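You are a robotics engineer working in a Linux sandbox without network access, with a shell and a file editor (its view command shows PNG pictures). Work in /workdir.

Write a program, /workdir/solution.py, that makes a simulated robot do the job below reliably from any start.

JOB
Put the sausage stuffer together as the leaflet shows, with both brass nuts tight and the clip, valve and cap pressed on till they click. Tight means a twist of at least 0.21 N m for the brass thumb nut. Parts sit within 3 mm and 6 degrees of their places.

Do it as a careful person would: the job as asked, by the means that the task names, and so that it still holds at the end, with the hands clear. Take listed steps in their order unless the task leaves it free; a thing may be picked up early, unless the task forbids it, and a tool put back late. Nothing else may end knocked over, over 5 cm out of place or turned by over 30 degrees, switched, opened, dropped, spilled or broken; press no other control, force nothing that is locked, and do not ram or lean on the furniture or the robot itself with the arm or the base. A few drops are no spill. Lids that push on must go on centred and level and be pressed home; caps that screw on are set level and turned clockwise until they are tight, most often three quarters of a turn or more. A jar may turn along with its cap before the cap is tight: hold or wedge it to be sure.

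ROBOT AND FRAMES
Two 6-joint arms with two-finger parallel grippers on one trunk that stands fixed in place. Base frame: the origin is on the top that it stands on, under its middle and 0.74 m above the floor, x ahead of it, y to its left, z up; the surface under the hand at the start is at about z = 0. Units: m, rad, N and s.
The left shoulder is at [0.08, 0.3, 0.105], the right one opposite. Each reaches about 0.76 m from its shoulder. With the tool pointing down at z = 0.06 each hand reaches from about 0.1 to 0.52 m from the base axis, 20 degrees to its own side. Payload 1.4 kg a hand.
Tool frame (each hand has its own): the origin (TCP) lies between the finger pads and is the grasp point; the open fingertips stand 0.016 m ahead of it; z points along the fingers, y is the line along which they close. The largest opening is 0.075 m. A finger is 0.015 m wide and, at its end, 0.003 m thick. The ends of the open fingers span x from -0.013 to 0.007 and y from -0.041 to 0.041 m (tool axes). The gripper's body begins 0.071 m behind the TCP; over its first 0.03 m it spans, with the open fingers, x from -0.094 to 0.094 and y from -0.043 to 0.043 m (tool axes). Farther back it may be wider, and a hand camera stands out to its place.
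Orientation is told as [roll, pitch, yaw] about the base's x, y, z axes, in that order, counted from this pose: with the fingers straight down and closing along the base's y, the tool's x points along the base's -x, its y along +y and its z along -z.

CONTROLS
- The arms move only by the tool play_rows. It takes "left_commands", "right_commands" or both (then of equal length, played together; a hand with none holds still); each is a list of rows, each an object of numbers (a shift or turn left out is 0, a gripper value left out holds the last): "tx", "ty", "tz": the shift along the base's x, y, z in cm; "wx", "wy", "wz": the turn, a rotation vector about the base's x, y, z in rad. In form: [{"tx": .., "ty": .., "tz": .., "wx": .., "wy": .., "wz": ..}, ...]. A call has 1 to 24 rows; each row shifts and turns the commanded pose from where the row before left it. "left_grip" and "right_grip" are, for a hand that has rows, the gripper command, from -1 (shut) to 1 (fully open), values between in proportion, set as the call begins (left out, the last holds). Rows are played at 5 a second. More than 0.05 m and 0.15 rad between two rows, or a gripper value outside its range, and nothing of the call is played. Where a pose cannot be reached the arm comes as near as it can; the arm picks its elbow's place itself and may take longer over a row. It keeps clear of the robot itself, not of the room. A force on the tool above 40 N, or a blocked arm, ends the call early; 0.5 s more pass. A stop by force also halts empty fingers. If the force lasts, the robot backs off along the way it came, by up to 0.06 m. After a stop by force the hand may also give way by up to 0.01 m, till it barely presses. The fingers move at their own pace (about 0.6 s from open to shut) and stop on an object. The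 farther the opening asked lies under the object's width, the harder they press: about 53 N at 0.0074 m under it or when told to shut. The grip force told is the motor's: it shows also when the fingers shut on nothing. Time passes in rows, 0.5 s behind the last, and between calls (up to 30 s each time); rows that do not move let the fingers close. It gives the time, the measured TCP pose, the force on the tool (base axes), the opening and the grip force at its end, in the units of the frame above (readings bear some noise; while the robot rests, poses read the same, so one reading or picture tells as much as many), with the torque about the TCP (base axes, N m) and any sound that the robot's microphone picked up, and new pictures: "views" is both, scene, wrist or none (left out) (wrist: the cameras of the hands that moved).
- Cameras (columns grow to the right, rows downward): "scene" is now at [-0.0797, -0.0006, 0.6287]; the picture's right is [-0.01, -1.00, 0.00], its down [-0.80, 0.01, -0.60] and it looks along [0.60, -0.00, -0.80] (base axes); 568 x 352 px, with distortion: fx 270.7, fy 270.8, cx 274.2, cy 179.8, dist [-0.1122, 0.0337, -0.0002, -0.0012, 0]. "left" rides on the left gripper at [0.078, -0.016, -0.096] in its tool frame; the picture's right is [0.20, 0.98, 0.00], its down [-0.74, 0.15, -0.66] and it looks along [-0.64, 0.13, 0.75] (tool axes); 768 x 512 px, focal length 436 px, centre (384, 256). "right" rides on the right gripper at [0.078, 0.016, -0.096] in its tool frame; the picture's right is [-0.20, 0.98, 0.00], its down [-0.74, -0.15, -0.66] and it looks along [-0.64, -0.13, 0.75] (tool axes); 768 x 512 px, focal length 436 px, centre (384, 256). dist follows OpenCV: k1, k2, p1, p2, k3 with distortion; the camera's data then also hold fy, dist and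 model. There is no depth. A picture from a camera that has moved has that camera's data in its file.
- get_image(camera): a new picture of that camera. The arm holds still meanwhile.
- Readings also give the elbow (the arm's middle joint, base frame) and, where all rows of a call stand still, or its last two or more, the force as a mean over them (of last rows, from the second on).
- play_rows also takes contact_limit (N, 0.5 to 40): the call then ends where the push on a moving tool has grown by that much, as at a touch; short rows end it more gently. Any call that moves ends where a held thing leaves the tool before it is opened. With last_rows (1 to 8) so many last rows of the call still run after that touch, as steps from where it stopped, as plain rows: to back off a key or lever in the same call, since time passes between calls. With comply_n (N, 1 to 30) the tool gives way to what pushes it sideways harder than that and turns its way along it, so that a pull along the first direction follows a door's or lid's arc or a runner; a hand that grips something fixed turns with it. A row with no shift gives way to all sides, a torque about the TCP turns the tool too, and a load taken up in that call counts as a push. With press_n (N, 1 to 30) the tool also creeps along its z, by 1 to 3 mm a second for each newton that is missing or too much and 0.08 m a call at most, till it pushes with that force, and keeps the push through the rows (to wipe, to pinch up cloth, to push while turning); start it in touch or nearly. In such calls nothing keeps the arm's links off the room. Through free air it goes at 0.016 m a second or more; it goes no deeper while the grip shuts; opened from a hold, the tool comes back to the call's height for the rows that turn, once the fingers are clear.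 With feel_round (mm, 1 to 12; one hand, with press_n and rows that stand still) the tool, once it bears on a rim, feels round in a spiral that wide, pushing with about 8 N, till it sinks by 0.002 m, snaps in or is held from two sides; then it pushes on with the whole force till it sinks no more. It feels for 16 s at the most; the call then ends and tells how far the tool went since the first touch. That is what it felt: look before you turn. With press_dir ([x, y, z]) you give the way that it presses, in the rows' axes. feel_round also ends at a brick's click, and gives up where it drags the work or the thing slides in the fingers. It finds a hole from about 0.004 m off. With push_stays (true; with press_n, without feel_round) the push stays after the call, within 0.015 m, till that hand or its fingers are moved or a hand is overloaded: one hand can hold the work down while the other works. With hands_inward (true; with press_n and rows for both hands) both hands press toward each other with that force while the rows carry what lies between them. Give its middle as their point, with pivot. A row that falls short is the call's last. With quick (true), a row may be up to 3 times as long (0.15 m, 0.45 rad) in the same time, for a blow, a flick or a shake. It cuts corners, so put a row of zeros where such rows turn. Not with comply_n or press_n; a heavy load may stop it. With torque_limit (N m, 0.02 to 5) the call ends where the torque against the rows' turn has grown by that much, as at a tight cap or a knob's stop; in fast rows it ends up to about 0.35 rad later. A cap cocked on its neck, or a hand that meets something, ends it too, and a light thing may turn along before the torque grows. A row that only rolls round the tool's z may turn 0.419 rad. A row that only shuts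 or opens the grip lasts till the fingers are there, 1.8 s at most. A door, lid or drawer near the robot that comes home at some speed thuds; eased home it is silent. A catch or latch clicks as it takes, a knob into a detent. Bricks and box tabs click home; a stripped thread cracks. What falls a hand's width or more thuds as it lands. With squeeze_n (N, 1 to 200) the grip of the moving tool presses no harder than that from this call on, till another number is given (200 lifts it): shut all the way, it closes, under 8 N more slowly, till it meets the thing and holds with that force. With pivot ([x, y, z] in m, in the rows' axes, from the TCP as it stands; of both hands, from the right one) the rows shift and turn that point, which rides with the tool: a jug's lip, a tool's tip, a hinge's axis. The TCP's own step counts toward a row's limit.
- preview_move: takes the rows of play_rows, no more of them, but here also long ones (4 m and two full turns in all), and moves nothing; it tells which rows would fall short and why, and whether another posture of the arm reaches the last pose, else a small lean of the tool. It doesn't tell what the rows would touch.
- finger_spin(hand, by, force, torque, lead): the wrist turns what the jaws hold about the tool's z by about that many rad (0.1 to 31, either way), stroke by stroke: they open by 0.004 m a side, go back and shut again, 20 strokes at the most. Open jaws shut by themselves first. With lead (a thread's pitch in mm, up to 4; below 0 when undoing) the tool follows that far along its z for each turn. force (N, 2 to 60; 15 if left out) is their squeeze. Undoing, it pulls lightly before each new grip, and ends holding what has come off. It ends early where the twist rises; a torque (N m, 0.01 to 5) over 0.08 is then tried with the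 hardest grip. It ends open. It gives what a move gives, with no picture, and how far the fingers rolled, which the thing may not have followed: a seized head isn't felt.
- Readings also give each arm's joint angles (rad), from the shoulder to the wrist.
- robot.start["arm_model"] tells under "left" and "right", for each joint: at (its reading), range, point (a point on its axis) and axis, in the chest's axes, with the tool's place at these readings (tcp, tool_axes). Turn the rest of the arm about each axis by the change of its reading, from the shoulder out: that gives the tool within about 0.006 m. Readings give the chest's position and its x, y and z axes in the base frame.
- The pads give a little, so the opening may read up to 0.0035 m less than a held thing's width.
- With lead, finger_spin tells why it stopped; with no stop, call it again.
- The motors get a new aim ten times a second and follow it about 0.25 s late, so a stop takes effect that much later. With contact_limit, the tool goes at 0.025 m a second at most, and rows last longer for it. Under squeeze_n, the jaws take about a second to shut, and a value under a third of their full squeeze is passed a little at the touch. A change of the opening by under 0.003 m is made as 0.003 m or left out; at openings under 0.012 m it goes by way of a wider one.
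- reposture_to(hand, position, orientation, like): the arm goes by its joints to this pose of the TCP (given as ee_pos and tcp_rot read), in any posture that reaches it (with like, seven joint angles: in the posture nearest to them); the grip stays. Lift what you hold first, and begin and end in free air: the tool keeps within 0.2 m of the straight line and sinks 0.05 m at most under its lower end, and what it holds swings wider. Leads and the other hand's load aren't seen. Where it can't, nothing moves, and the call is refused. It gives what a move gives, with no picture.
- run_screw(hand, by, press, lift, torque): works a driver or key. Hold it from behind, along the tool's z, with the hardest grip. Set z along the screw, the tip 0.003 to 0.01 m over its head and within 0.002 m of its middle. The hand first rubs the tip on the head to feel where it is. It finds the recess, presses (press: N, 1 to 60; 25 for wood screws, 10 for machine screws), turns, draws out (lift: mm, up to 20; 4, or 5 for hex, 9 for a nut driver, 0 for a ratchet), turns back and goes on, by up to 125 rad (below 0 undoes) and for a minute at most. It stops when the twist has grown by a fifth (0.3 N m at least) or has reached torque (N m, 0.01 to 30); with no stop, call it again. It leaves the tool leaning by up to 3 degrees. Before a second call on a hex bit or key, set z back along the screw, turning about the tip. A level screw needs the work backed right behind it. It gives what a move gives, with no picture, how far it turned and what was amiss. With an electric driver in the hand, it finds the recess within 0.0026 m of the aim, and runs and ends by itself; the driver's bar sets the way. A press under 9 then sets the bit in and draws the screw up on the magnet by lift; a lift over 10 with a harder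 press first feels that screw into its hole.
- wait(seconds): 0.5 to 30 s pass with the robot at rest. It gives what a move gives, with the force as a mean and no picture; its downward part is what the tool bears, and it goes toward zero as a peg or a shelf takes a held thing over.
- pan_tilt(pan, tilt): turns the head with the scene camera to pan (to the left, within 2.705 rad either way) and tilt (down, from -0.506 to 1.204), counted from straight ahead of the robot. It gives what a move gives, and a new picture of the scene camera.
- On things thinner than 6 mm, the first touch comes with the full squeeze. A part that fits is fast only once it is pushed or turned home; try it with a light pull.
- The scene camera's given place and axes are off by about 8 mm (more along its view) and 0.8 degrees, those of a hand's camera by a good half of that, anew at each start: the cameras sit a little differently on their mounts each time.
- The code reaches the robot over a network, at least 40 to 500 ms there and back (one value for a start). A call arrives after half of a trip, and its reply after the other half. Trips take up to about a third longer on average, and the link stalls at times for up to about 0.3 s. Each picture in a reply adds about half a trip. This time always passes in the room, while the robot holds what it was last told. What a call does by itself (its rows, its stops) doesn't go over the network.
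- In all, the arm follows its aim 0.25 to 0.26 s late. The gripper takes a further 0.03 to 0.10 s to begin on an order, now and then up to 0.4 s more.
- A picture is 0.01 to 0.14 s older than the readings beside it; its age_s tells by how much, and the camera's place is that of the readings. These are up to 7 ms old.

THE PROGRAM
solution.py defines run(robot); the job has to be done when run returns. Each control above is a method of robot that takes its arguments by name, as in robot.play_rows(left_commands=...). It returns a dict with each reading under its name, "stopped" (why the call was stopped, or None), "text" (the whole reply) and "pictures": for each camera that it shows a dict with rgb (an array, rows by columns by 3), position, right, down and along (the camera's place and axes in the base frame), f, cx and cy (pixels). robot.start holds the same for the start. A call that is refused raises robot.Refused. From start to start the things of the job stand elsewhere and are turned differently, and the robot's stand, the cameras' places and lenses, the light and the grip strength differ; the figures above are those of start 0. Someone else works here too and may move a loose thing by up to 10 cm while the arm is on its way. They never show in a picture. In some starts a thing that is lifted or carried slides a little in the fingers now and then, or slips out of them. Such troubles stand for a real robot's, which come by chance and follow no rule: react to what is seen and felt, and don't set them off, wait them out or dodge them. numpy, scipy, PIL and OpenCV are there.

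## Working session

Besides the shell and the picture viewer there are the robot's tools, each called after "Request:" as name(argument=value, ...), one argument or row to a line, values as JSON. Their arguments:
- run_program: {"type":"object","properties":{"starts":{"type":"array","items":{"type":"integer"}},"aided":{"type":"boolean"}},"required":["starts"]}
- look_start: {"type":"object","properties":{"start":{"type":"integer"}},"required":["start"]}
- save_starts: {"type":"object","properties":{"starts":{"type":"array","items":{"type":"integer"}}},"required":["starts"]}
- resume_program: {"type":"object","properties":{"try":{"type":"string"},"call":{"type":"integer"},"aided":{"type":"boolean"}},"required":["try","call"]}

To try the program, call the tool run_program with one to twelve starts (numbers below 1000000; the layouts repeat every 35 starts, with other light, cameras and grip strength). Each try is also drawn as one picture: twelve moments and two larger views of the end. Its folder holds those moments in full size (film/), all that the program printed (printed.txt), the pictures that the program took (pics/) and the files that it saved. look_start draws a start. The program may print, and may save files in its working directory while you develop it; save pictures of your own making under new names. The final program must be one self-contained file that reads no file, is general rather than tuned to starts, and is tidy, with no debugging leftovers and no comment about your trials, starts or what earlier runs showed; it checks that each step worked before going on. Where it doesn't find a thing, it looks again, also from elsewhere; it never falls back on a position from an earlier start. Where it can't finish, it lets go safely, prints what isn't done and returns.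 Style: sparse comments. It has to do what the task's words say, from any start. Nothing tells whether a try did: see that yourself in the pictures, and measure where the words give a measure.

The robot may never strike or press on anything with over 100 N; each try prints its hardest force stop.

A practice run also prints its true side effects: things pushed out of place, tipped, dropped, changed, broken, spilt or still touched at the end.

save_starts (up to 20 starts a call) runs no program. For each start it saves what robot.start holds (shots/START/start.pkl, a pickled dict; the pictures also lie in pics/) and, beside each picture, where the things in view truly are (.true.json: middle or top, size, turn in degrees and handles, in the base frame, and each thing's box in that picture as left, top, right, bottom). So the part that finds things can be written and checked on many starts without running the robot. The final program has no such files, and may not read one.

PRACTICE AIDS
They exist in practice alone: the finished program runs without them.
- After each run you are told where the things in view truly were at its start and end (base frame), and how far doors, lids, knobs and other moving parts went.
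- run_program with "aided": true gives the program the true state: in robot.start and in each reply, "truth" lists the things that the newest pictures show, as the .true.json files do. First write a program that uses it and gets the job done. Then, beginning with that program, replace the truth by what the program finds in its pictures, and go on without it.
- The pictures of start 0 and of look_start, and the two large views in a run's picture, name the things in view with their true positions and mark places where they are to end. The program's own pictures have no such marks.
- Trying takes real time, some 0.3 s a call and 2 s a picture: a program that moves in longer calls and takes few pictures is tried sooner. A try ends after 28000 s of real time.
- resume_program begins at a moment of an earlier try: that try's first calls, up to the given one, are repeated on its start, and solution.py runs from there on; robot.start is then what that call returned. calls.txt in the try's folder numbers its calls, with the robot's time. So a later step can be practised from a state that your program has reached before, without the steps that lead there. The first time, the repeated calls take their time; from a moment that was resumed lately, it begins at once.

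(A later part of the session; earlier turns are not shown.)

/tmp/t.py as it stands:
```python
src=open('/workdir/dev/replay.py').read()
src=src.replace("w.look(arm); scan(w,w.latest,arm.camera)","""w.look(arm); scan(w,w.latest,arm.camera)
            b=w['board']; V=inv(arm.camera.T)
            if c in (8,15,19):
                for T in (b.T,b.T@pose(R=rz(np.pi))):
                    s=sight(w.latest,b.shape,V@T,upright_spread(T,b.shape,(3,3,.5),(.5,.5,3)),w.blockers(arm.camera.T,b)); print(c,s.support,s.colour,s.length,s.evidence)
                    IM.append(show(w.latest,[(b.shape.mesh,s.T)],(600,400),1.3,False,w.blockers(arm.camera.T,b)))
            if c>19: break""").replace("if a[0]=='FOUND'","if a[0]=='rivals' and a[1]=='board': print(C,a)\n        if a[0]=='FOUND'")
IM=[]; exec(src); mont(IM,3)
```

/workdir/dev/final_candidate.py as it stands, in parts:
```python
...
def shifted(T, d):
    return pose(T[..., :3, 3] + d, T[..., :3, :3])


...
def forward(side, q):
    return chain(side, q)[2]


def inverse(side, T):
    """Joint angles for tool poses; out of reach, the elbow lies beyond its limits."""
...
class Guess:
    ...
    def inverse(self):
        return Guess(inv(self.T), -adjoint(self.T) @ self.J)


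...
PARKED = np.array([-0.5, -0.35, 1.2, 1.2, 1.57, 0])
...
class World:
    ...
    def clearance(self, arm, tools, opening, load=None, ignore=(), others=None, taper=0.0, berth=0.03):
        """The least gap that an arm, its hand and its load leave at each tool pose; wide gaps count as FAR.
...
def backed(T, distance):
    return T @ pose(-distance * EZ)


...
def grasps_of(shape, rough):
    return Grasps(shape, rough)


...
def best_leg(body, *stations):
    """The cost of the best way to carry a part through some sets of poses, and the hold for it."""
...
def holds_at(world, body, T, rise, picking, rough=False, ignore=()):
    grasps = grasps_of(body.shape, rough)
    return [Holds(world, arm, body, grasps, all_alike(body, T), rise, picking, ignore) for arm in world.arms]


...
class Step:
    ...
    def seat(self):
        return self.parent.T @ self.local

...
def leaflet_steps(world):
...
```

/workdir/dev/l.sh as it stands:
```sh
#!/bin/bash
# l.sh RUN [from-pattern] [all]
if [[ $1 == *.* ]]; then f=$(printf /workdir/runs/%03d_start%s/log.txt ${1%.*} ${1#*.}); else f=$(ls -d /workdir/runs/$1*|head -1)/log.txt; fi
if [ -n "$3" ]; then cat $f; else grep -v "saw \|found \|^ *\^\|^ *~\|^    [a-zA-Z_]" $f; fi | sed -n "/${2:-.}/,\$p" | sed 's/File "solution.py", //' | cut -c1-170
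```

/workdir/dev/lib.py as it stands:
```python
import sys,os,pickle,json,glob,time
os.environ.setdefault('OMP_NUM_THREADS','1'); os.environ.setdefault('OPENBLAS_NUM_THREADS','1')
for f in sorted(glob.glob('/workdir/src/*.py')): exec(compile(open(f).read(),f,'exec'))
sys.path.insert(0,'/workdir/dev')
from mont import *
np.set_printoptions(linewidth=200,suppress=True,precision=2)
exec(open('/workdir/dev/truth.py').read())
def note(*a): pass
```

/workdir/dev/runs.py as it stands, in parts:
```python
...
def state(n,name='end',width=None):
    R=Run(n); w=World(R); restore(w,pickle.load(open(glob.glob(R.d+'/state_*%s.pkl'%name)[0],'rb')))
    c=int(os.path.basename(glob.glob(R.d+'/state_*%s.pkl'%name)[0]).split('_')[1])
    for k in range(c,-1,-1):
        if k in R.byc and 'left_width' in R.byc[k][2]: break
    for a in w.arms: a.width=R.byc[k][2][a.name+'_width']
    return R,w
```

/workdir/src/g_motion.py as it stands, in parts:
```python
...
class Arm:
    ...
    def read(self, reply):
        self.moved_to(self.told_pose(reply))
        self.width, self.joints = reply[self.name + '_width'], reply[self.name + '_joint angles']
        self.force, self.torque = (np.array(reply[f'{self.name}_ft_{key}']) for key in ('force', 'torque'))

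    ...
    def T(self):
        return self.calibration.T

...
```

```bash
cd /workdir && cat src/h_world.py && cat src/g_motion.py
```

```text
# ---------------------------------------------------------------- the scene

KINDS = ('frame', 'leaflet', 'board', 'barrel', 'yoke', 'piston', 'crank', 'pan', 'horn', 'clip', 'rod', 'cap',
         'nut', 'nut', 'valve')
LEAST_SUPPORT = dict(rod=0.3, barrel=0.38, pan=0.38, crank=0.38, nut=0.38, leaflet=0.35)
LEAST_COLOUR = dict(rod=0, barrel=0.05, pan=0, crank=0.1)
FAR = 0.06
RIVAL_SLACK, RIVAL_MARGIN = ((3, 3, 0.3), (0.4, 0.4, 8)), 28
CRUISING_FLOOR, CLUTTER_HEIGHT, TALL_HEIGHT, TABLE_DEPTH, GROUND_CELL = 0.035, 0.032, 0.28, 0.735, 0.01
GROUND = np.stack(np.meshgrid(np.arange(0, 80), np.arange(-75, 76), 0, indexing='ij'), -1)[:, :, 0] * GROUND_CELL
PARKED = np.array([-0.5, -0.35, 1.2, 1.2, 1.57, 0])


def loaded_hand(opening, load):
    balls = hand_balls(round(opening / MM))
    return balls if load is None else np.r_[balls, np.c_[load, np.full(len(load), 1.5 * MM)]]


def ground_value(grid, points):
    cells = np.round((points[..., :2] - GROUND[0, 0, :2]) / GROUND_CELL).astype(int)
    cells = np.clip(cells, 0, np.array(grid.shape) - 1)
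    return grid[cells[..., 0], cells[..., 1]]


def upright_spread(T, shape, shift, turn):
    """A twist covariance from deviations along and about the base's axes, at a body's middle."""
    A = adjoint(inv(T) @ pose(apply(T, shape.mesh.centre)))
    return A @ spread(shift, turn) @ A.T


class Body(Node):
    def __init__(self, belief, kind):
        super().__init__(belief, np.eye(4), spread(1, 1))
        self.kind, self.shape, self.known, self.fitted = kind, shapes()[kind], False, False
        self.origin, self.step, self.inspections, self.locked = None, None, 0, False
        self.rivals, self.sights, self.ghosts, self.glimpses = [], [], [], []

    @property
    def middle(self):
        return apply(self.T, self.shape.mesh.centre)

    def upright_spread(self, shift, turn):
        return upright_spread(self.T, self.shape, shift, turn)

    def shows_in(self, seen, share=1.0):
        least = share * LEAST_SUPPORT.get(self.kind, 0.42) + 0.13 * seen.latitude
        return (seen.support >= least and seen.surprise < 28 * share ** 4
                and (self.parent is not None or seen.support > 0.6 or seen.colour >= LEAST_COLOUR.get(self.kind, 0.2)))

    @property
    def doubtful(self):
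        """Whether it has yet to be reviewed from another side, or might lie in another way."""
        twice = any(a @ b < np.cos(20 * DEG) for a, b in itertools.combinations(self.sights, 2))
        unturned = self.kind == 'piston' and self.belief.covariance(self.guess())[5, 5] > (20 * DEG) ** 2
        return self.kind != 'leaflet' and self.parent is None and (bool(self.rivals) or unturned or not twice)

    def covers(self, spot):
        return self.kind != 'board' and norm((apply(self.T, self.shape.cloud) - spot)[:, :2]).min() < 0.015

    def lose(self):
        self.put(self.guess(), 0)
        self.known, self.rivals, self.sights, self.glimpses, self.inspections = False, [], [], [], 0

    def set_down(self, T, shift, turn):
        self.put(Guess(T), 0)
        self.loosen(self.upright_spread(shift, turn))
        self.known = True


class World:
    def __init__(self, robot):
        self.robot, self.belief, self.step, self.daring = robot, Filter(), None, 0
        self.arms = [Arm(self, name, robot.start) for name in ('left', 'right')]
        self.head = Camera(self.belief, Picture(robot.start['pictures']['scene']).told, spread(8, 0.8))
        self.bodies = [Body(self.belief, kind) for kind in KINDS]
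        self.relief, self.paper = np.zeros(GROUND.shape[:2]), np.zeros(GROUND.shape[:2], bool)
        self.unseen, self.clutter = np.ones_like(self.relief), np.ones_like(self.relief)
        self.parts = [body for body in self.bodies if body.kind not in ('leaflet', 'board')]
        self.mishaps, self.searched = [], []

    def __getitem__(self, kind):
        return self.bodies[KINDS.index(kind)]

    @property
    def known(self):
        return [body for body in self.bodies if body.known]

    def riders(self, body):
        return [other for other in self.known if other is not body and other.rides_on(body)]

    @property
    def midline(self):
        return self['frame'].known * self['frame'].middle[1]

    @property
    def floor(self):
        """How high the hands keep on their ways: above all that has not been found."""
        heights = [body.shape.corners[:, 2].max() + 0.02 for body in self.bodies
                   if not body.known and body.kind != 'leaflet']
        return max([CRUISING_FLOOR, *heights])

    def other(self, arm):
        return self.arms[arm is self.arms[0]]

    def dare(self):
        """Makes do with less room from now on."""
        self.daring = min(self.daring + 1.5 * MM, 3 * MM)

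    def call(self, control, **arguments):
        try:
            reply = getattr(self.robot, control)(**arguments)
        except self.robot.Refused as refusal:
            raise Trouble(f'{control} was refused: {refusal}')
        if 'time_s' in reply:
            for arm in self.arms:
                arm.read(reply)
        if self.step and re.search('heard:.*(click|snap)', reply['text']):
            self.step.clicked = self.step.clicks and self.step.tried
        return reply

    def blockers(self, camera, *but):
        """The meshes that may hide things from a camera, posed in its frame."""
        items = [(hand_mesh(arm.gap_mm), arm.T) for arm in self.arms]
        items += [(body.shape.mesh, body.T) for body in self.known if body not in but]
        view = inv(camera)
        return [(mesh, view @ T) for mesh, T in items]

    def find_mount(self, arm, data):
        """Finds where a hand's camera sits, from the fingers that it shows."""
        picture = Picture(data)
        arm.camera.balance(picture, picture.silhouette(hand_mesh(arm.gap_mm), inv(arm.camera.local)))
        fingers = Shape(finger_lofts(arm.width, np.r_[[0.7 * FINGER[0] + 0.3 * FINGER[1]], FINGER[1:]]))
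        guess = arm.camera.guess().inverse() @ arm.calibration.guess()
        seen = sight(picture, fingers, guess.T, self.belief.covariance(guess), [])
        if seen and seen.support > 0.3:
            self.belief.absorb(guess, seen.information, seen.pull)

    def picture(self, arm):
        picture = Picture(self.call('get_image', camera=arm.name)['pictures'][arm.name])
        arm.moved_to(picture.told @ inv(arm.told_mount))
        hand = picture.silhouette(hand_mesh(arm.gap_mm), inv(arm.camera.local))
        arm.camera.balance(picture, hand)
        if not arm.held:
            picture.blank(hand)
        return picture

    def sight(self, picture, camera, body, shift=np.eye(4), slack=0):
        guess = camera.guess().inverse() @ body.guess() @ shift
        return sight(picture, body.shape, guess.T, self.belief.covariance(guess) + slack, self.blockers(camera.T, body))

    def upsets(self, body):
        """The ways in which a body may have moved unnoticed, each as a shift and a covariance."""
        still = np.eye(4)
        for arm in self.arms:
            if body is arm.held:
                slides = [(pose(-drop * MM * body.T[2, :3]), body.upright_spread(0.5, 1) + arm.sliding(2, 5))
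                          for drop in (-10, -5, 5, 10, 15, 21)]
                return [(still, body.upright_spread(3, 8)), *slides,
                        (still, body.upright_spread(1, 3) + arm.sliding(12, 20))]
        if body.parent is None:
            return [(still, body.upright_spread((6, 6, 0.3), (0.5, 0.5, 6)))]
        return [] if body.locked or body.fitted else [(still, body.upright_spread(3, 4))]

    def regain(self, picture, camera, frame):
        """Sights the frame as if it or the arm had been knocked, and keeps that doubt only if it then shows well."""
        before = self.belief.P.copy()
        camera.parent.bend(6)
        frame.loosen(frame.upright_spread((3, 3, 0.1), (0.1, 0.1, 2)))
        seen = self.sight(picture, camera, frame)
        note('      regain', 'frame', seen, False, True)
        if seen and seen.support > 0.55 and frame.shows_in(seen):
            return seen
        self.belief.P = before
        return None

    def measure(self, picture, camera, body, in_focus):
        """Fits a body in a picture and takes the result in. Gives whether it was seen."""
        seen, upset = self.sight(picture, camera, body), None
        if seen is None or 0 < seen.length < (40 if in_focus else 120):
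            return False
        if body.kind == 'frame' and camera is not self.head and seen.length > 500 and not body.shows_in(seen):
            seen = self.regain(picture, camera, body) or seen
        there, held = body.shows_in(seen), isinstance(body.parent, Calibration)
        if in_focus and (not there or held and seen.support < 0.6):
            there = there or body.shows_in(seen, 0.8)
            bar = seen.merit + (0.05 if not (there and held) else 0.25 if body.kind == 'rod' else 0.16)
            size = picture.f * body.shape.mesh.radius / norm(body.middle - camera.T[:3, 3])
            ample = max(min(2.5 * size, 250), 0.7 * seen.length)
            for way in self.upsets(body):
                other = self.sight(picture, camera, body, *way)
                if other and other.length > ample and body.shows_in(other) and other.merit > bar:
                    seen, upset, bar, there = other, way, other.merit + 0.01, True
        note('      saw' if there else '      MISSED', body.kind, seen, bool(upset), in_focus)
        if upset:
            body.put(body.guess() @ upset[0], upset[1], body.parent)
        if there:
            self.belief.absorb(camera.guess().inverse() @ body.guess(), seen.information, seen.pull)
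            if body.kind == 'piston':
                self.find_vent(picture, camera, body)
        return there

    def find_vent(self, picture, camera, piston):
        plugged = self['valve'].locked
        blockers = self.blockers(camera.T, self['valve'] if plugged else None)
        turn = vent_turn(picture, inv(camera.T) @ piston.T, blockers, plugged)
        if turn is not None:
            note('      vent' if abs(turn) < 5 * DEG else 'VENT', turn / DEG, plugged)
            piston.loosen(spread(0, (0, 0, 3 * turn / DEG * (abs(turn) > 4 * DEG))))
            firmness = np.eye(6)[5] / ((12 if plugged else 1) * DEG) ** 2
            self.belief.absorb(camera.guess().inverse() @ piston.guess(), np.diag(firmness), firmness * turn)

    def follow_ribs(self, picture, camera, rod):
        arm = self.arms[self.arms[1].held is rod]
        slip = rod_slip(picture, inv(camera.T) @ rod.T, arm.grasped, rod.local[1, :3], self.blockers(camera.T, rod))
        if slip is not None:
            note('RIBS', twist_between(np.eye(4), slip))
            rod.put(rod.guess() @ slip, arm.sliding(2, 5), rod.parent)
            arm.grasped = np.minimum(apply(inv(slip), arm.grasped)[2], 0.126) * EZ

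    def reconsider(self, picture, camera, body):
        """Weighs the rival ways in which a body may lie and drops the worst. Gives whether another has won."""
        guess, blockers, ways = camera.guess().inverse() @ body.guess(), self.blockers(camera.T, body), []
        for lead, relative in [(0, np.eye(4)), *body.rivals]:
            prior = guess @ relative
            covariance = self.belief.covariance(prior) + upright_spread(body.T @ relative, body.shape, *RIVAL_SLACK)
            seen = (len(body.rivals) < 5 and sight(picture, body.shape, prior.T, covariance, blockers)
                    or Sighting(picture, body.shape, prior.T, covariance, blockers, prior.T, 10))
            ways.append((lead + seen.evidence, relative, seen))
        own, kept = ways[0], []
        for way in sorted(ways, key=lambda way: -way[0]):
            if all(body.shape.angle_between(way[2].T, other[2].T) > 12 * DEG for other in kept):
                kept.append(own if body.shape.angle_between(way[2].T, own[2].T) < 12 * DEG else way)
        top, relative, seen = kept[0]
        if camera is self.head:
            kept = [(max(score, top - RIVAL_MARGIN / 2), T, fit) for score, T, fit in kept]
        elif not body.shows_in(seen):
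            return False
        body.rivals = [(score - top, inv(relative) @ T) for score, T, _ in kept[1:] if score > top - RIVAL_MARGIN]
        note('rivals', body.kind, 'switched' * (seen is not own[2]), [int(way[0] - top) for way in kept[1:4]], len(body.rivals))
        if seen is not own[2]:
            body.put(body.guess() @ relative, 0)
            body.loosen(body.upright_spread(*RIVAL_SLACK))
        return seen is not own[2]

    def vacated(self, picture, camera, body):
        """Whether bare table shows where a loose body should be."""
        guess = camera.guess().inverse() @ body.guess()
        vague = np.trace(self.belief.covariance(guess)[:3, :3]) > body.shape.mesh.radius ** 2 / 3
        if body.parent or body.kind == 'rod' or vague:
            return False
        points, colours, areas = showing_patches(picture, body.shape, guess.T, self.blockers(camera.T, body))
        areas = areas * (colours == body.shape.key)
        bare = picture.material_at(TABLE, apply(guess.T, points))
        return (areas.sum() > 50 and len(points) > 0.12 * len(body.shape.patches[0])
                and bare @ areas > (0.45 if body.kind in ('frame', 'board') else 0.75) * areas.sum())

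    def lose(self, body):
        note('LOST', body.kind)
        if not body.known:
            return
        if body.doubtful:
            body.ghosts.append(body.middle)
        self.unseen = np.maximum(self.unseen, 0.03 + np.exp(-(norm(GROUND - body.middle) / 0.15) ** 2))
        self.searched = [item for item in self.searched if norm(item[0] - body.middle) > 0.15]
        body.lose()

    def look(self, arm, *focus):
        """Takes a picture, updates all that it shows and gives the bodies that were found."""
        self.latest = picture = self.picture(arm)
        for held in (a.held for a in self.arms if a.held):
            held.loosen(spread(0.2, (0.25, 0.25, 1.5 if held.kind == 'piston' else 0.25)))
            if held.kind == 'rod':
                self.follow_ribs(picture, arm.camera, held)
        found = set()
        for body in sorted(self.known, key=lambda b: (b.kind == 'leaflet', bool(b.rivals), b.kind == 'board')):
            if body.kind == 'leaflet' and not found:
                break
            there = self.measure(picture, arm.camera, body, body in focus)
            if body.rivals and self.reconsider(picture, arm.camera, body):
                there = self.measure(picture, arm.camera, body, body in focus)
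            if there:
                found.add(body)
        for body in self.known:
            twins = [other for other in self.known if other.kind == body.kind and other is not body
                     and norm(other.middle - body.middle) < 0.012 and body.parent is None]
            if twins or body not in found and self.vacated(picture, arm.camera, body):
                self.lose(body)
        return found

    def altitude(self, tools, opening, load=None):
        """How far a hand and its load are above the table and its clutter."""
        balls = placed_balls(tools, loaded_hand(opening, load))
        return (balls[..., 2] - balls[..., 3] - ground_value(self.relief, balls)).min(-1)

    def clearance(self, arm, tools, opening, load=None, ignore=(), others=None, taper=0.0, berth=0.03):
        """The least gap that an arm, its hand and its load leave at each tool pose; wide gaps count as FAR.

        With a taper, gaps count for less the farther they are from the fingertips, as a turn of the tool uses them up.
        """
        if len(tools) > 60:
            return np.concatenate([self.clearance(arm, batch, opening, load, ignore, others, taper, berth)
                                   for batch in np.array_split(tools, len(tools) // 50 + 1)])
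        angles, hand = inverse(arm.side, tools), loaded_hand(opening, load)
        balls = np.concatenate([placed_balls(tools, hand), link_balls(arm.side, angles)[:, 2:]], 1)
        weights = 1 / (1 + taper * np.clip(np.r_[norm(hand[:, :3]), np.ones(16)] - 0.02, 0, 0.1))
        centres, radii = np.ascontiguousarray(np.moveaxis(balls[..., :3], -1, 0)), balls[..., 3]
        lows, highs = centres - radii, centres + radii
        coarse = np.flatnonzero((hand[:, 3] > 5 * MM) | (np.arange(len(hand)) % 8 == 0))
        guard = guard_gap(arm.side, angles, balls[:, coarse], balls[:, -12:]) + 0.012
        gap = np.min([np.full(len(tools), FAR), (lows[2] * weights).min(1), TABLE_DEPTH - highs[0].max(1),
                      np.maximum(0.22 * guard, guard - 0.021),
                      *(0.2 * norm((angles - q) * JOINT_WEIGHT) - 0.02 for q in arm.barred + arm.crowded)], 0)

        def near(points, margin):
            low, high = points.min(0)[:, None] - margin, points.max(0)[:, None] + margin
            rows = np.flatnonzero(((bounds[1] > low) & (bounds[0] < high)).all(0))
            i, j = np.nonzero(((highs[:, rows] > low[..., None]) & (lows[:, rows] < high[..., None])).all(0))
            return rows[i], j

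        bounds, other = (lows.min(2), highs.max(2)), self.other(arm)
        others = np.array([other.T] if others is None else others)
        for theirs in (link_balls(other.side, inverse(other.side, others)).reshape(-1, 4),
                       placed_balls(others, hand_balls(other.gap_mm)).reshape(-1, 4)):
            i, j = near(theirs[:, :3], theirs[:, 3].max() + berth + 0.025)
            d, k = cKDTree(theirs[:, :3]).query(centres[:, i, j].T, distance_upper_bound=0.12 + berth)
            np.minimum.at(gap, i, d - radii[i, j] - np.r_[theirs[:, 3], 0][k] - berth)
        for body in self.bodies:
            if body.known and body not in ignore and body.parent is not arm.calibration:
                T = body.T
                i, j = near(apply(T, body.shape.corners), 0.025)
                if len(i):
                    d = body.shape.distance(apply(inv(T), centres[:, i, j].T)) - radii[i, j]
                    np.minimum.at(gap, i, (d - (0.004 if body.kind == 'leaflet' else 0)) * weights[j])
        return gap


# ---------------------------------------------------------------- moving an arm

TOOL_DOWN = np.diag([-1.0, 1, -1])
ROW_KEYS = ('tx', 'ty', 'tz', 'wx', 'wy', 'wz')
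JOINT_WEIGHT = np.array([1.0, 1.0, 0.8, 0.5, 0.45, 0.3])
# By how much each joint trails its aim, how much that varies, and how far a load pulls it off (rad)
FRICTION = np.array([1.0, 2.0, 3.0, 8.5, 5.5, 7.0]) * 1e-3
SCATTER = np.array([1.0, 2.5, 3.0, 3.5, 2.5, 3.0]) * 1e-3
DROOP = np.array([1, 6, 10, 30, 20, 10]) * 1e-3
STIFFNESS = np.array([250, 300, 300, 30, 22, 12])


class Trouble(Exception):
    pass


class Missing(Trouble):
    def __init__(self, body):
        super().__init__(f'the {body.kind} is not where it was')
        self.body = body


def within_limits(q):
    if np.maximum(LOW - q, q - HIGH).max() > 0.12:
        raise Trouble('a pose is out of reach')
    return np.clip(q, LOW + 0.005, HIGH - 0.005)


class Arm:
    """Drives one soft arm so that its true tool, as calibrated, follows poses in the base frame."""

    def __init__(self, world, name, start):
        self.world, self.name, self.side = world, name, 1 if name == 'left' else -1
        self.calibration = Calibration(world.belief, self.side, inverse(self.side, self.told_pose(start)))
        self.read(start)
        self.told_mount = inv(self.told_pose(start)) @ Picture(start['pictures'][name]).told
        self.camera = Camera(world.belief, self.told_mount, spread(4.5, 0.3), self.calibration)
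        self.aim, self.bias, self.doubt = self.q, np.zeros(6), SCATTER ** 2
        self.held, self.grasped, self.held_width = None, None, 0
        self.barred, self.crowded = [], []

    def told_pose(self, reply):
        roll, pitch, yaw = reply[self.name + '_tcp_rot']
        return pose(reply[self.name + '_ee_pos'], rz(yaw) @ ry(pitch) @ rx(roll) @ TOOL_DOWN)

    def moved_to(self, told):
        self.calibration.moved_to(inverse(self.side, told))

    def read(self, reply):
        self.moved_to(self.told_pose(reply))
        self.width, self.joints = reply[self.name + '_width'], reply[self.name + '_joint angles']
        self.force, self.torque = (np.array(reply[f'{self.name}_ft_{key}']) for key in ('force', 'torque'))

    @property
    def q(self):
        return self.calibration.q

    @property
    def T(self):
        return self.calibration.T

    @property
    def angles(self):
        return inverse(self.side, self.T)

    @property
    def gap_mm(self):
        return round(self.width / MM)

    @property
    def load(self):
        return apply(self.held.local, self.held.shape.cloud) if self.held else None

    @property
    def empty(self):
        return self.width < min(0.45 * self.held_width, 4 * MM)

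    def play(self, aims, **options):
        """Sends joint aims as rows; gives the reason if the robot stopped early."""
        poses = [forward(self.side, self.aim)]
        for q in aims:
            poses += line(poses[-1], forward(self.side, q), 0.048, 0.145)
        for k in range(0, len(poses) - 1, 24):
            reply = self.world.call('play_rows', **self.rows(poses[k:k + 25]), **options)
            stopped = reply['stopped'] or ('a row fell short' if 'out of reach' in reply['text'] else None)
            if stopped:
                self.relax()
                return stopped
        self.aim = aims[-1]
        return None

    def rows(self, poses):
        steps = [np.r_[100 * (B[:3, 3] - A[:3, 3]), rotvec(B[:3, :3] @ A[:3, :3].T)] for A, B in zip(poses, poses[1:])]
        return {self.name + '_commands': [dict(zip(ROW_KEYS, step.round(5).tolist())) for step in steps]}

    def allowed(self, poses):
        """Asks the robot's guard against self-collision about a way, and remembers the posture that it bars."""
        poses = np.array(poses)[np.unique(np.linspace(len(poses) - 1, 0, 24).round().astype(int))]
        aims = within_limits(np.array([self.aim] + [self.calibration.reading_for(T) + self.bias for T in poses]))
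        verdict = self.world.call('preview_move', **self.rows(forward(self.side, aims)))['text']
        short = re.search(r'\(row (\d+)', verdict)
        if short:
            note('barred', self.name, verdict[:200])
            postures = self.crowded if 'other arm' in verdict else self.barred
            postures.append(inverse(self.side, poses[int(short[1]) - 1]))
        return not short

    def command(self, aim):
        """Sets the aim outright; rows only add to what the robot was last told."""
        self.aim = np.clip(aim, LOW + 0.005, HIGH - 0.005)
        T = forward(self.side, self.aim)
        R = T[:3, :3] @ TOOL_DOWN
        angles = np.arctan2(R[2, 1], R[2, 2]), -np.arcsin(R[2, 0]), np.arctan2(R[1, 0], R[0, 0])
        try:
            self.world.call('reposture_to', hand=self.name, position=T[:3, 3].tolist(),
                            orientation=np.array(angles).tolist(), like=self.joints)
        except Trouble:
            note('RELAX', __import__('sys').exc_info()[1])
            self.doubt = self.doubt + DROOP ** 2

    def relax(self):
        """Puts the aim, which a stop leaves unknown, where the arm is."""
        self.command(self.q + self.bias)

    def follow(self, poses, **options):
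        return self.steer([self.calibration.reading_for(T) for T in poses], **options)

    def cruise(self, path, **options):
        """Follows a long way and sets the aim anew near its end, as the robot's sum of the rows drifts."""
        if len(path) > 6:
            start, stopped = self.q, self.follow(path[:-3], rest=0, free=False, **options)
            if stopped:
                return stopped
            self.command(self.aim)
            self.doubt, path = self.doubt + (DROOP * min(norm(self.q - start), 0.5)) ** 2, path[-3:]
        return self.follow(path, **options)

    def steer(self, readings, rest=2, wait=0, free=True, **options):
        """Moves through free air, leading each joint by its friction and learning its lasting error."""
        aims, start, last = [], self.q, self.q
        lead = np.clip(self.aim - self.q - self.bias, -FRICTION, FRICTION)
        for q in readings:
            lead = lead + (FRICTION * np.sign(q - last) - lead) * np.minimum(abs(q - last) / 0.001, 1)
            aims.append(within_limits(q + self.bias + lead))
            last = q
        stopped = self.play([self.aim] * wait + aims + aims[-1:] * rest, **options)
        if free and not stopped:
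            self.doubt = self.doubt + (0.35 * SCATTER) ** 2 + (DROOP * min(norm(self.q - start), 0.5)) ** 2
            gain = self.doubt / (self.doubt + SCATTER ** 2 + FRICTION ** 2 * (abs(self.q - start) < SCATTER))
            self.bias += gain * (self.aim - self.q - lead - self.bias)
            self.doubt *= 1 - gain
        return stopped

    def glide(self, goal, step=0.012, **options):
        return self.follow(line(self.T, goal, step), **options)

    def retreat(self, goal, step=0.006, **options):
        """Glides toward a pose as far as the joints allow."""
        way = line(self.T, goal, step)
        room = self.calibration.room(inverse(self.side, np.array(way)))
        count = np.argmax(np.r_[room < min(self.calibration.room(self.angles), -0.03), True])
        return self.follow(way[:count], **options) if count else None

    def miss(self, goal, point):
        return apply(goal, point) - apply(self.T, point)

    def settle(self, goal, point=np.zeros(3), within=0.7 * MM, tries=4, **options):
        for _ in range(tries):
            if norm(self.miss(goal, point)) < within and norm(twist_between(self.T, goal)[3:]) < 0.8 * DEG:
                break
            if self.glide(goal, **options):
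                break

    def lean(self, base, force, point):
        """Offsets the aim so that the joints' springs push a point of the tool with a force, and no other way."""
        points, axes, T = chain(self.side, self.q)
        aim = base + np.cross(axes, apply(T, point) - points[:6]) @ force / STIFFNESS
        return self.play([np.clip(q, LOW + 0.005, HIGH - 0.005) for q in ((self.aim + aim) / 2, aim, aim, aim)])

    def jaws(self, opening, squeeze=200):
        return {'squeeze_n': squeeze, self.name + '_grip': 2 * min(opening / FULL_OPENING, 1) - 1}

    def grip(self, opening, squeeze=200):
        self.play([self.aim], **self.jaws(opening, squeeze))

    def sliding(self, shift, turn):
        """The covariance of the held part's twist if it slides and swings between the pads."""
        lever = adjoint(pose(self.grasped, inv(self.held.local)[:3, :3]))
        return lever @ spread((shift, 0.1, shift), (0.2 * turn, turn, 0.2 * turn)) @ lever.T

    def changed_load(self):
        self.calibration.shake(0.7)
        self.doubt = self.doubt + DROOP ** 2
```

```bash
cd /workdir && python3 dev/t.py 45 | cut -c1-900; dev/l.sh 45.420 "= crank" | grep -v search | head -90
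```

```text
388 | barrel:#575 in hand barrel does not go in; #575 barrel does not go in; horn:#657 left arm would meet robot; #663 there is no way to take horn; #671 left arm would meet robot; #684 there is no way to take horn; #691 left arm would meet robot; #705 LOST horn; #705 there is no way to take horn; #725 LOST horn; #725 there is no way to take horn; #737 LOST horn; #737 there is no way to take horn; #750 LOST horn; #750 there is no way to take horn; #763 LOST horn; #763 there is no way to take horn || 
389 | #173 LOST nut || 
390 | clip:#325 LOST clip; #325 clip is not where it was; #325 LOST clip; first nut:#759 in hand nut does not go in || 
391 | #88 LOST valve; second nut:#916 a pose is out of reach || 
392 |  || 
393 | horn:#223 there is no way to take horn; #239 LOST horn; #239 there is no way to take horn; #316 LOST horn; #316 there is no way to take horn; #327 LOST horn; #327 there is no way to take horn; #339 LOST horn; #339 there is no way to take horn; #350 LOST horn; #350 there is no way to take horn; #362 LOST horn; #362 there is no way to take horn; #373 LOST horn; #373 there is no way to take horn; #385 LOST horn; #385 there is no way to take horn; #396 LOST horn; #396 there is no way to take horn; #408 LOST horn; #408 there is no way to take horn || 
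394 | #88 LOST nut; yoke:#592 LOST board; second nut:#811 fingers did not get round nut || 
395 | valve:#449 left arm would meet robot; rod:#905 rod is not where it was; #905 LOST rod || 
415 |  || 
420 |  || 
421 | horn:#220 there is no way to take horn; #239 left arm would meet robot || 
422 | horn:#252 there is no way to take horn; #269 LOST horn; #269 there is no way to take horn; #281 LOST horn; #281 there is no way to take horn; #293 LOST horn; #293 there is no way to take horn; #305 LOST horn; #305 there is no way to take horn; #317 LOST horn; #317 there is no way to take horn; #329 LOST horn; #329 there is no way to take horn; #341 LOST horn; #341 there is no way to take horn; #353 LOST horn; #353 there is no way to take horn; #365 LOST horn; #365 there is no way to take horn; #377 LOST horn; #377 there is no way to take horn || 
#1129 2321s ===== crank
#1130 2321s move crank right True 
#1140 2342s pick crank [-0.5 -0.5 0.0 | 0.1 0.0 0.3] opening 18.20
#1142 2345s pick crank [-0.6 0.1 0.0 | 0.1 0.1 0.3] opening 18.20
#1144 2350s at grasp [-0.03 -0.14  0.31]
#1145 2351s width 4.20 4.20
#1154 2369s put down [ 0.64 -0.17 -0.1 ]
#1158 2373s move crank right True 
#1162 2378s pick crank [0.0 -0.3 0.0 | 0.0 0.1 0.0] opening 18.20
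#1164 2382s pick crank [-0.1 -0.0 0.0 | 0.1 0.1 0.0] opening 18.20
#1166 2387s at grasp [ 1.09 -0.35  0.23]
#1167 2389s width 4.20 4.20
#1174 2399s put down [-0.23 -0.43  0.02]
#1178 2404s move crank right True 
#1182 2409s pick crank [-0.0 -0.1 -0.0 | -0.0 0.1 0.0] opening 18.20
#1184 2412s pick crank [-0.1 -0.1 -0.0 | -0.0 0.1 0.0] opening 18.20
#1186 2418s at grasp [-0.11 -0.5   0.09]
#1187 2419s width 4.20 4.20
#1194 2431s put down [-1.08 -1.38 -0.09]
#1198 2436s move crank right True 
#1202 2441s pick crank [0.0 -0.0 0.0 | -0.0 0.1 0.0] opening 18.20
#1204 2445s pick crank [-0.0 0.2 -0.0 | -0.1 0.0 -0.1] opening 18.20
#1206 2450s at grasp [ 0.74  0.45 -0.76]
#1207 2451s width 4.20 4.20
#1214 2464s put down [-0.23  0.05  0.17]
#1218 2468s move crank right True 
#1222 2473s pick crank [-0.1 -0.2 0.0 | 0.0 0.1 0.0] opening 18.20
#1224 2477s pick crank [-0.1 0.0 0.0 | 0.0 0.1 -0.0] opening 18.20
#1226 2482s at grasp [ 0.56 -0.81  0.72]
#1227 2484s width 4.20 4.20
#1234 2496s put down [-0.82 -0.01  0.26]
#1238 2501s move crank right True 
#1242 2506s pick crank [0.1 -0.1 -0.0 | -0.0 0.1 0.0] opening 18.20
#1244 2510s pick crank [-0.1 -0.1 -0.0 | -0.1 0.1 0.0] opening 18.20
#1246 2515s at grasp [-0.24 -0.41 -0.15]
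#1247 2516s width 4.20 4.20
#1252 2523s       MISSED horn sup 0.00 col 0.00 len 0 sur 0.0  
#1254 2531s put down [ 0.35 -0.1  -0.07]
#1258 2536s move crank right True 
#1262 2540s pick crank [0.0 -0.0 -0.0 | -0.0 0.1 0.0] opening 18.20
#1264 2544s pick crank [0.6 0.2 -0.1 | -0.2 -0.0 -0.2] opening 18.20
#1268 2552s at grasp [ 0.23 -0.16 -0.01]
#1269 2554s width 4.20 4.20
#1276 2568s put down [0.69 0.22 0.3 ]
#1280 2573s move crank right True 
#1284 2578s pick crank [0.1 0.0 0.0 | -0.0 0.0 -0.0] opening 18.20
#1286 2582s pick crank [-0.1 0.1 -0.0 | -0.1 0.1 -0.0] opening 18.20
#1289 2589s at grasp [-0.54 -0.52  0.41]
#1290 2590s width 4.20 4.20
#1297 2604s put down [-0.07  1.23  0.46]
#1301 2609s move crank right True 
#1305 2614s pick crank [-0.0 -0.0 -0.0 | -0.0 0.0 -0.0] opening 18.20
#1307 2618s pick crank [-0.1 -0.1 -0.0 | -0.1 0.1 -0.0] opening 18.20
#1309 2624s at grasp [-0.5  -0.35  0.57]
#1310 2625s width 4.20 4.20
#1317 2637s put down [-0.23  0.39  0.3 ]
#1321 2642s move crank right True 
#1325 2647s pick crank [-0.1 -0.3 0.0 | 0.1 0.1 0.0] opening 18.20
#1327 2650s pick crank [-0.1 0.0 0.0 | 0.0 0.1 -0.0] opening 18.20
#1330 2657s at grasp [-0.47 -0.17 -0.31]
#1331 2659s width 4.20 4.20
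#1338 2673s put down [-0.44 -0.73  0.13]
#1342 2678s move crank right True 
#1346 2682s pick crank [0.0 -0.2 0.0 | 0.0 0.1 0.0] opening 18.20
#1348 2686s pick crank [-0.0 -0.2 -0.0 | -0.0 0.1 -0.0] opening 18.20
#1350 2692s at grasp [ 0.6  -0.22  0.16]
#1351 2693s width 4.20 4.20
#1358 2707s put down [-1.1  -0.68  0.08]
#1362 2712s move crank right True 
#1366 2717s pick crank [0.1 -0.1 0.0 | 0.0 0.1 -0.0] opening 18.20
#1368 2721s pick crank [0.0 0.0 -0.0 | -0.0 0.1 -0.0] opening 18.20
#1370 2726s at grasp [-0.38 -0.34 -0.41]
#1371 2728s width 4.20 4.20
#1378 2740s put down [-0.92 -0.1   0.14]
```

```bash
cd /workdir && ls runs/045_start420/*.pkl && cat > /tmp/a.py <<'EOF'
exec(open('/workdir/dev/runs.py').read())
R,w=state('45.420','crank')
steps=leaflet_steps(w); st=steps[-1]; b=st.body
print('frame',w['frame'].T[:3,3],np.degrees(np.arctan2(w['frame'].T[1,0],w['frame'].T[0,0])), 'seat',st.seat[:3,3], st.out)
for k in ('leaflet','board'): print(k,w[k].known,w[k].T[:3,3],np.degrees(np.arctan2(w[k].T[1,0],w[k].T[0,0])))
seats=holds_at(w,b,st.seat,st.rise,False)
for h in seats:
    print(h.arm.name,np.isfinite(h.cost).sum(), len(h.grasps.poses))
print(best_leg(b,seats))
g=grasps_of(b.shape,False)
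for arm in w.arms:
    tools=st.seat@g.poses
    st3=np.stack([tools,shifted(tools,st.rise),backed(tools,0.04)],1)
    room=arm.calibration.room(inverse(arm.side,st3)).min(-1)
    down=tools[:,2,2]
    ok=np.flatnonzero((room>-0.05))
    print(arm.name,len(ok))
    seen=set()
    for k in ok[np.argsort(-room[ok])]:
        key=(tuple(np.round(tools[k,:3,2],2)),tuple(np.round(tools[k,:3,1],1)))
        if key in seen: continue
        seen.add(key)
        gap=w.clearance(arm,np.array([tools[k],backed(tools[k],0.04),shifted(tools[k],st.rise)]),g.widths[k]+0.003,ignore=[b],others=[forward(-arm.side,PARKED)],taper=30)
        print(key,g.sites[k].width,'room %.3f'%room[k],np.round(gap*1000,1),'cost %.1f'%g.costs[k])
EOF
python3 /tmp/a.py 2>&1 | sed 's/np.float64//g' | head -80
```

```text
runs/045_start420/log.pkl
runs/045_start420/looks.pkl
runs/045_start420/state_0114_drip_pan.pkl
runs/045_start420/state_0201_barrel.pkl
runs/045_start420/state_0251_horn.pkl
runs/045_start420/state_0364_clip.pkl
runs/045_start420/state_0436_piston.pkl
runs/045_start420/state_0493_valve.pkl
runs/045_start420/state_0596_piston.pkl
runs/045_start420/state_0597_yoke.pkl
runs/045_start420/state_0641_first_nut.pkl
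runs/045_start420/state_0787_second_nut.pkl
runs/045_start420/state_1025_rod.pkl
runs/045_start420/state_1074_cap.pkl
runs/045_start420/state_1129_crank.pkl
runs/045_start420/state_1385_end.pkl
frame [0.43 0.09 0.  ] -2.2856090163142015 seat [0.44 0.05 0.17] [-0.04 -1.   -0.  ]
leaflet True [0.55 0.06 0.  ] -88.95864602284004
board True [ 0.44 -0.22 -0.  ] -90.0917381064429
left 15 929
right 48 929
((3.710244140625), Hold(arm=<__main__.Arm object at 0x7f5fd00c2850>, tool=array([[ 0.  , -1.  ,  0.  ,  0.07],
       [-0.5 ,  0.  ,  0.87, -0.05],
       [-0.87,  0.  , -0.5 ,  0.  ],
       [ 0.  ,  0.  ,  0.  ,  1.  ]]), site=Site(centre=(70, -43, 0), axis=array([1., 0., 0.]), width=20.6, half_length=14, half_height=0, cost=2, rough=False), turn=array([[1., 0., 0., 0.],
       [0., 1., 0., 0.],
       [0., 0., 1., 0.],
       [0., 0., 0., 1.]])))
left 15
(((0.76), (-0.03), (-0.64)), ((0.0), (1.0), (0.0))) 4.2 room 0.745 [-2.3  3.4  5.1] cost 1.1
(((0.64), (-0.03), (-0.77)), ((0.0), (1.0), (0.0))) 4.2 room 0.422 [-1.9  2.4  5.2] cost 0.7
right 64
(((0.76), (-0.03), (-0.64)), ((0.0), (1.0), (0.0))) 4.2 room 0.529 [-1.8  1.9  5.4] cost 1.1
(((0.04), (0.94), (-0.34)), ((-1.0), (0.0), (0.0))) 20.6 room 0.454 [17.5 18.9 17.5] cost 4.1
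(((0.04), (0.87), (-0.5)), ((-1.0), (0.0), (0.0))) 20.6 room 0.420 [18.8 22.3 19. ] cost 3.5
(((0.04), (0.98), (-0.17)), ((-1.0), (0.0), (0.0))) 20.6 room 0.314 [14.8 15.5 14.8] cost 4.8
(((0.04), (1.0), (0.0)), ((-1.0), (0.0), (0.0))) 20.6 room 0.240 [10.8 12.1 12.1] cost 5.2
(((0.03), (0.64), (-0.77)), ((1.0), (-0.0), (-0.0))) 20.6 room -0.047 [17.1 22.3 18.6] cost 3.5
```

```bash
cd /workdir && dev/l.sh 45.391 "= second nut" | grep -v search | head -120
```

```text
#809 1687s ===== second nut
#810 1687s move rod right True 
#820 1720s pick rod [0.3 0.0 -0.2 | 0.0 -0.0 -0.0] opening 32.00
#822 1724s pick rod [0.5 0.1 -0.3 | 0.0 -0.0 -0.0] opening 32.00
#824 1728s at grasp [-1.   -0.4  -0.55]
#825 1729s width 10.90 12
#827 1732s ribs -4 0 -3.00 83.78 74.62
#832 1743s ribs -4 0 0.00 90.85 84.00
#834 1748s put down [-2.83  2.89  3.46]
#838 1753s move nut left False 
#849 1773s pick nut [0.2 0.1 -0.1 | -0.0 0.0 0.0] opening 37.40
#851 1777s pick nut [0.4 0.1 -0.2 | -0.0 0.0 0.0] opening 37.40
#854 1783s at grasp [ 0.86 -0.05  0.31]
#855 1784s width 26.70 27.40
#870 1806s look second nut [-1.5 -3.9 45.2 | -1.1 0.1 -0.0]
#872 1811s       MISSED frame sup 0.49 col 0.16 len 278 sur 5.7  
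#873 1811s look second nut [1.6 -0.6 25.1 | -0.1 0.1 -0.0]
#875 1817s       MISSED frame sup 0.47 col 0.14 len 225 sur 0.9  
#875 1817s       MISSED barrel sup 0.37 col 0.28 len 279 sur 7.4  
#875 1817s       MISSED valve sup 0.31 col 0.67 len 174 sur 0.8  
#876 1817s look second nut [1.1 1.7 21.2 | 0.1 0.0 0.0]
#878 1824s       MISSED frame sup 0.56 col 0.05 len 208 sur 0.4  
#878 1824s       MISSED valve sup 0.40 col 0.64 len 176 sur 1.3  
#879 1824s look second nut [1.3 1.9 17.1 | 0.7 -0.5 0.0]
#879 1824s probe in by 0.60
#880 1829s    rub 0 [-1.19 -1.77  0.  ] 3 [1.4 1.2 16.1 | 0.2 -0.1 -0.0] [-2.92 -3.98  4.59]
#881 1831s    rub 1 [-1.3  -1.03  0.  ] 4.50 [0.5 1.3 15.5 | 0.1 -0.1 0.0] [ 3.47  0.22 11.  ]
#882 1832s    rub 2 [-0.51 -0.91  0.  ] 5.50 [0.5 0.5 15.2 | 0.3 -0.2 -0.0] [ 1.31  1.5  13.31]
#883 1834s    rub 3 [-0.83 -0.12  0.  ] 5.51 [-0.5 1.9 15.2 | 0.3 -0.4 0.0] [ 5.29 -2.14 14.29]
#884 1836s    rub 4 [-0.1 -1.9  0. ] 5.04 [2.1 -0.0 14.8 | 0.4 -0.3 -0.0] [-0.2   2.29 13.61]
#885 1837s    rub 5 [-2.64 -0.54  0.  ] 4.68 [0.0 1.7 15.0 | 0.6 -0.1 0.0] [ 2.87 -0.52 14.7 ]
#886 1839s    rub 6 [ 0.05 -2.59  0.  ] 5.72 [2.2 0.2 14.7 | 0.5 -0.5 -0.0] [ 0.69  2.18 14.01]
#887 1840s    rub 7 [-1.24 -0.88  0.  ] 6.87 [-0.2 0.3 15.0 | 0.3 0.2 -0.0] [-1.36 -2.78  7.89]
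#888 1842s    rub 8 [ 1.5  -0.06  0.  ] 5.90 [2.8 0.9 15.6 | -0.0 0.2 -0.0] [-2.04  1.32 13.31]
#889 1844s    rub 9 [-1.91  0.36  0.  ] 3.90 [-0.2 2.0 15.0 | 0.5 0.0 0.0] [ 2.74 -2.31 12.69]
#890 1846s    rub 10 [-0.02 -0.3   0.  ] 1.90 [1.0 1.9 15.5 | 0.1 -0.1 -0.0] [-0.18 -3.04 11.29]
#891 1847s    rub 11 [-2.55 -0.79  0.  ] 1.84 [-0.1 2.0 15.2 | 0.3 -0.3 0.0] [ 4.36  0.11 11.5 ]
#893 1848s       MISSED frame sup 0.59 col 0.06 len 193 sur 0.3  
#893 1848s       MISSED valve sup 0.40 col 0.67 len 177 sur 1.3  
#894 1848s look second nut [0.8 2.6 17.1 | 0.5 -0.6 -0.0]
#894 1848s coaxed 11 [0.8 2.6 17.1 | 0.5 -0.6 -0.0]
#896 1854s       MISSED frame sup 0.46 col 0.16 len 258 sur 7.0  
#897 1854s look second nut [-0.0 0.7 24.4 | 0.2 -0.2 0.0]
#899 1859s       MISSED frame sup 0.54 col 0.06 len 206 sur 2.5  
#899 1859s       MISSED valve sup 0.39 col 0.67 len 173 sur 0.5  
#900 1859s look second nut [-0.0 0.1 17.9 | -0.2 0.2 0.0]
#902 1865s       MISSED valve sup 0.37 col 0.65 len 173 sur 0.2  
#903 1865s look second nut [0.3 -1.2 9.2 | -0.4 0.4 -0.0]
#903 1865s probe in by 8.52
#904 1871s    reply: stopped in row 5 (left hand): the force on the tool changed by as much as was asked
#906 1872s       MISSED valve sup 0.36 col 0.60 len 176 sur 0.3  
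#907 1872s look second nut [0.2 -1.5 8.2 | -2.0 -0.1 -0.0]
#907 1872s slid 8.27
#910 1880s       MISSED valve sup 0.42 col 0.68 len 150 sur 0.4  
#911 1880s look second nut [0.4 -1.3 8.5 | -1.2 -0.2 -0.0]
#912 1880s stroke left 12 -0.94
#916 1890s TROUBLE a pose is out of reach
#917 1890s stroke left 12 -0.94
#917 1890s TROUBLE a pose is out of reach
#918 1890s stroke left 12 -0.94
#918 1890s TROUBLE a pose is out of reach
#919 1890s stroke left 12 -0.94
#919 1890s TROUBLE a pose is out of reach
#920 1890s stroke left 12 -0.94
#920 1890s TROUBLE a pose is out of reach
#921 1890s stroke left 12 -0.94
#921 1890s TROUBLE a pose is out of reach
#922 1890s stroke left 12 -0.94
#922 1890s TROUBLE a pose is out of reach
#923 1890s stroke left 12 -0.94
#923 1890s TROUBLE a pose is out of reach
#924 1890s stroke left 12 -0.94
#924 1890s TROUBLE a pose is out of reach
#925 1890s stroke left 12 -0.94
#925 1890s TROUBLE a pose is out of reach
```

```bash
cd /workdir; grep -h "move crank" runs/04[0-5]_*/log.txt | awk '{print $5,$6}' | sort | uniq -c; cat > /tmp/a.py <<'EOF'
exec(open('/workdir/dev/runs.py').read())
R,w=state('45.420','crank')
steps=leaflet_steps(w); st=steps[-1]; b=st.body
g=grasps_of(b.shape,False)
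for arm in w.arms:
    tools=st.seat@g.poses
    st3=np.stack([tools,shifted(tools,st.rise),backed(tools,0.04)],1)
    room=arm.calibration.room(inverse(arm.side,st3)).min(-1)
    ok=np.flatnonzero((room>-0.05)&(g.widths<0.01))
    for k in ok:
        gaps={}
        for o in w.known:
            if o is b: continue
            gap=w.clearance(arm,np.array([tools[k]]),g.widths[k]+0.003,ignore=[x for x in w.bodies if x is not o],others=[forward(-arm.side,PARKED)],taper=30)[0]
            if gap<0.006: gaps[o.kind]=round(gap*1000,1)
        print(arm.name,np.round(tools[k,:3,2],2),np.round(g.poses[k,:3,3]*1000,1),'room %.3f'%room[k],gaps,'cost %.1f'%g.costs[k])
print(len(g.poses), sorted(set((s.width, int(round(np.degrees(np.arctan2(P[0,2] if s.width<10 else P[1,2],-P[2,2])))), int(np.sign(P[:3,1]@s.axis))) for s,P in zip(g.sites,g.poses))))
EOF
python3 /tmp/a.py 2>&1 | sed 's/np.float64//g' | head -80
```

```text
      3 left False
      1 left True
     18 right False
     21 right True
left [ 0.76 -0.03 -0.64] [ 31.1 -17.7   5.5] room 0.744 {'frame': (6.0), 'yoke': (4.7), 'rod': (-1.7), 'cap': (-1.8), 'nut': (3.7)} cost 1.1
left [ 0.76 -0.03 -0.64] [ 28.  -17.7   8.1] room 0.745 {'yoke': (5.9), 'rod': (-1.9), 'cap': (-2.3), 'nut': (4.0)} cost 1.1
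left [ 0.76 -0.03 -0.64] [ 25.7 -17.7  10. ] room 0.740 {'yoke': (5.9), 'rod': (-2.2), 'cap': (-2.1), 'nut': (4.4)} cost 1.1
left [ 0.76 -0.03 -0.64] [ 23.8 -17.7  11.6] room 0.733 {'rod': (-1.9), 'cap': (-1.9), 'nut': (4.6)} cost 1.2
left [ 0.76 -0.03 -0.64] [ 21.9 -17.7  13.2] room 0.726 {'rod': (-2.1), 'cap': (-2.0), 'nut': (5.0)} cost 1.6
left [ 0.64 -0.03 -0.77] [ 29.  -17.7   3.2] room 0.422 {'yoke': (5.9), 'rod': (-1.9), 'cap': (-1.5)} cost 0.7
left [ 0.64 -0.03 -0.77] [ 26.4 -17.7   6.3] room 0.418 {'rod': (-1.3), 'cap': (-2.0)} cost 0.7
left [ 0.64 -0.03 -0.77] [ 24.5 -17.7   8.5] room 0.415 {'rod': (-1.0), 'cap': (-2.3)} cost 0.8
left [ 0.64 -0.03 -0.77] [ 22.9 -17.7  10.5] room 0.412 {'rod': (-1.6), 'cap': (-2.4)} cost 0.8
left [ 0.64 -0.03 -0.77] [ 21.3 -17.7  12.4] room 0.409 {'rod': (-2.1), 'cap': (-2.3)} cost 0.9
left [ 0.64 -0.03 -0.77] [ 32.1 -17.7   5.8] room 0.382 {'rod': (-1.9), 'cap': (-1.7)} cost 0.7
left [ 0.64 -0.03 -0.77] [ 29.5 -17.7   8.8] room 0.378 {'rod': (-1.9), 'cap': (-2.1)} cost 0.7
left [ 0.64 -0.03 -0.77] [ 27.6 -17.7  11.1] room 0.374 {'rod': (-1.8), 'cap': (-2.6)} cost 0.8
left [ 0.64 -0.03 -0.77] [ 26.  -17.7  13. ] room 0.371 {'rod': (-2.2), 'cap': (-2.5)} cost 0.8
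left [ 0.64 -0.03 -0.77] [ 24.4 -17.7  15. ] room 0.368 {'rod': (-1.6), 'cap': (-2.4)} cost 1.5
right [ 0.76 -0.03 -0.64] [ 31.1 -17.7   5.5] room 0.529 {'frame': (6.0), 'yoke': (4.7), 'rod': (-1.7), 'cap': (-1.8), 'nut': (3.7)} cost 1.1
right [ 0.76 -0.03 -0.64] [ 28.  -17.7   8.1] room 0.524 {'yoke': (5.9), 'rod': (-1.9), 'cap': (-2.3), 'nut': (4.0)} cost 1.1
right [ 0.76 -0.03 -0.64] [ 25.7 -17.7  10. ] room 0.521 {'yoke': (5.9), 'rod': (-2.2), 'cap': (-2.1), 'nut': (4.4)} cost 1.1
right [ 0.76 -0.03 -0.64] [ 23.8 -17.7  11.6] room 0.518 {'rod': (-1.9), 'cap': (-1.9), 'nut': (4.6)} cost 1.2
right [ 0.76 -0.03 -0.64] [ 21.9 -17.7  13.2] room 0.515 {'rod': (-2.1), 'cap': (-2.0), 'nut': (5.0)} cost 1.6
929 [(4.2, -180, 1), (4.2, -170, -1), (4.2, -170, 1), (4.2, -160, -1), (4.2, -160, 1), (4.2, -150, -1), (4.2, -150, 1), (4.2, -140, 1), (4.2, -130, 1), (4.2, -50, -1), (4.2, -40, -1), (4.2, -30, -1), (4.2, -30, 1), (4.2, -20, -1), (4.2, -20, 1), (4.2, -10, -1), (4.2, -10, 1), (4.2, 0, -1), (4.2, 0, 1), (4.2, 10, -1), (4.2, 10, 1), (4.2, 20, -1), (4.2, 20, 1), (4.2, 30, 1), (4.2, 40, 1), (4.2, 50, 1), (4.2, 130, -1), (4.2, 140, -1), (4.2, 150, -1), (4.2, 160, -1), (4.2, 160, 1), (4.2, 170, -1), (4.2, 170, 1), (4.2, 180, -1), (20.6, -180, -1), (20.6, -170, -1), (20.6, -170, 1), (20.6, -160, -1), (20.6, -160, 1), (20.6, -150, -1), (20.6, -140, -1), (20.6, -130, -1), (20.6, -50, 1), (20.6, -40, 1), (20.6, -30, 1), (20.6, -20, -1), (20.6, -20, 1), (20.6, -10, -1), (20.6, -10, 1), (20.6, 0, -1), (20.6, 0, 1), (20.6, 10, -1), (20.6, 10, 1), (20.6, 20, -1), (20.6, 20, 1), (20.6, 30, -1), (20.6, 30, 1), (20.6, 40, -1), (20.6, 40, 1), (20.6, 50, -1), (20.6, 50, 1), (20.6, 60, -1), (20.6, 60, 1), (20.6, 70, -1), (20.6, 70, 1), (20.6, 80, -1), (20.6, 80, 1), (20.6, 90, -1), (20.6, 90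, 1), (20.6, 100, -1), (20.6, 100, 1), (20.6, 110, -1), (20.6, 110, 1), (20.6, 120, -1), (20.6, 120, 1), (20.6, 130, -1), (20.6, 130, 1), (20.6, 140, -1), (20.6, 140, 1), (20.6, 150, -1), (20.6, 150, 1), (20.6, 160, -1), (20.6, 160, 1), (20.6, 170, -1), (20.6, 170, 1), (20.6, 180, 1)]
```

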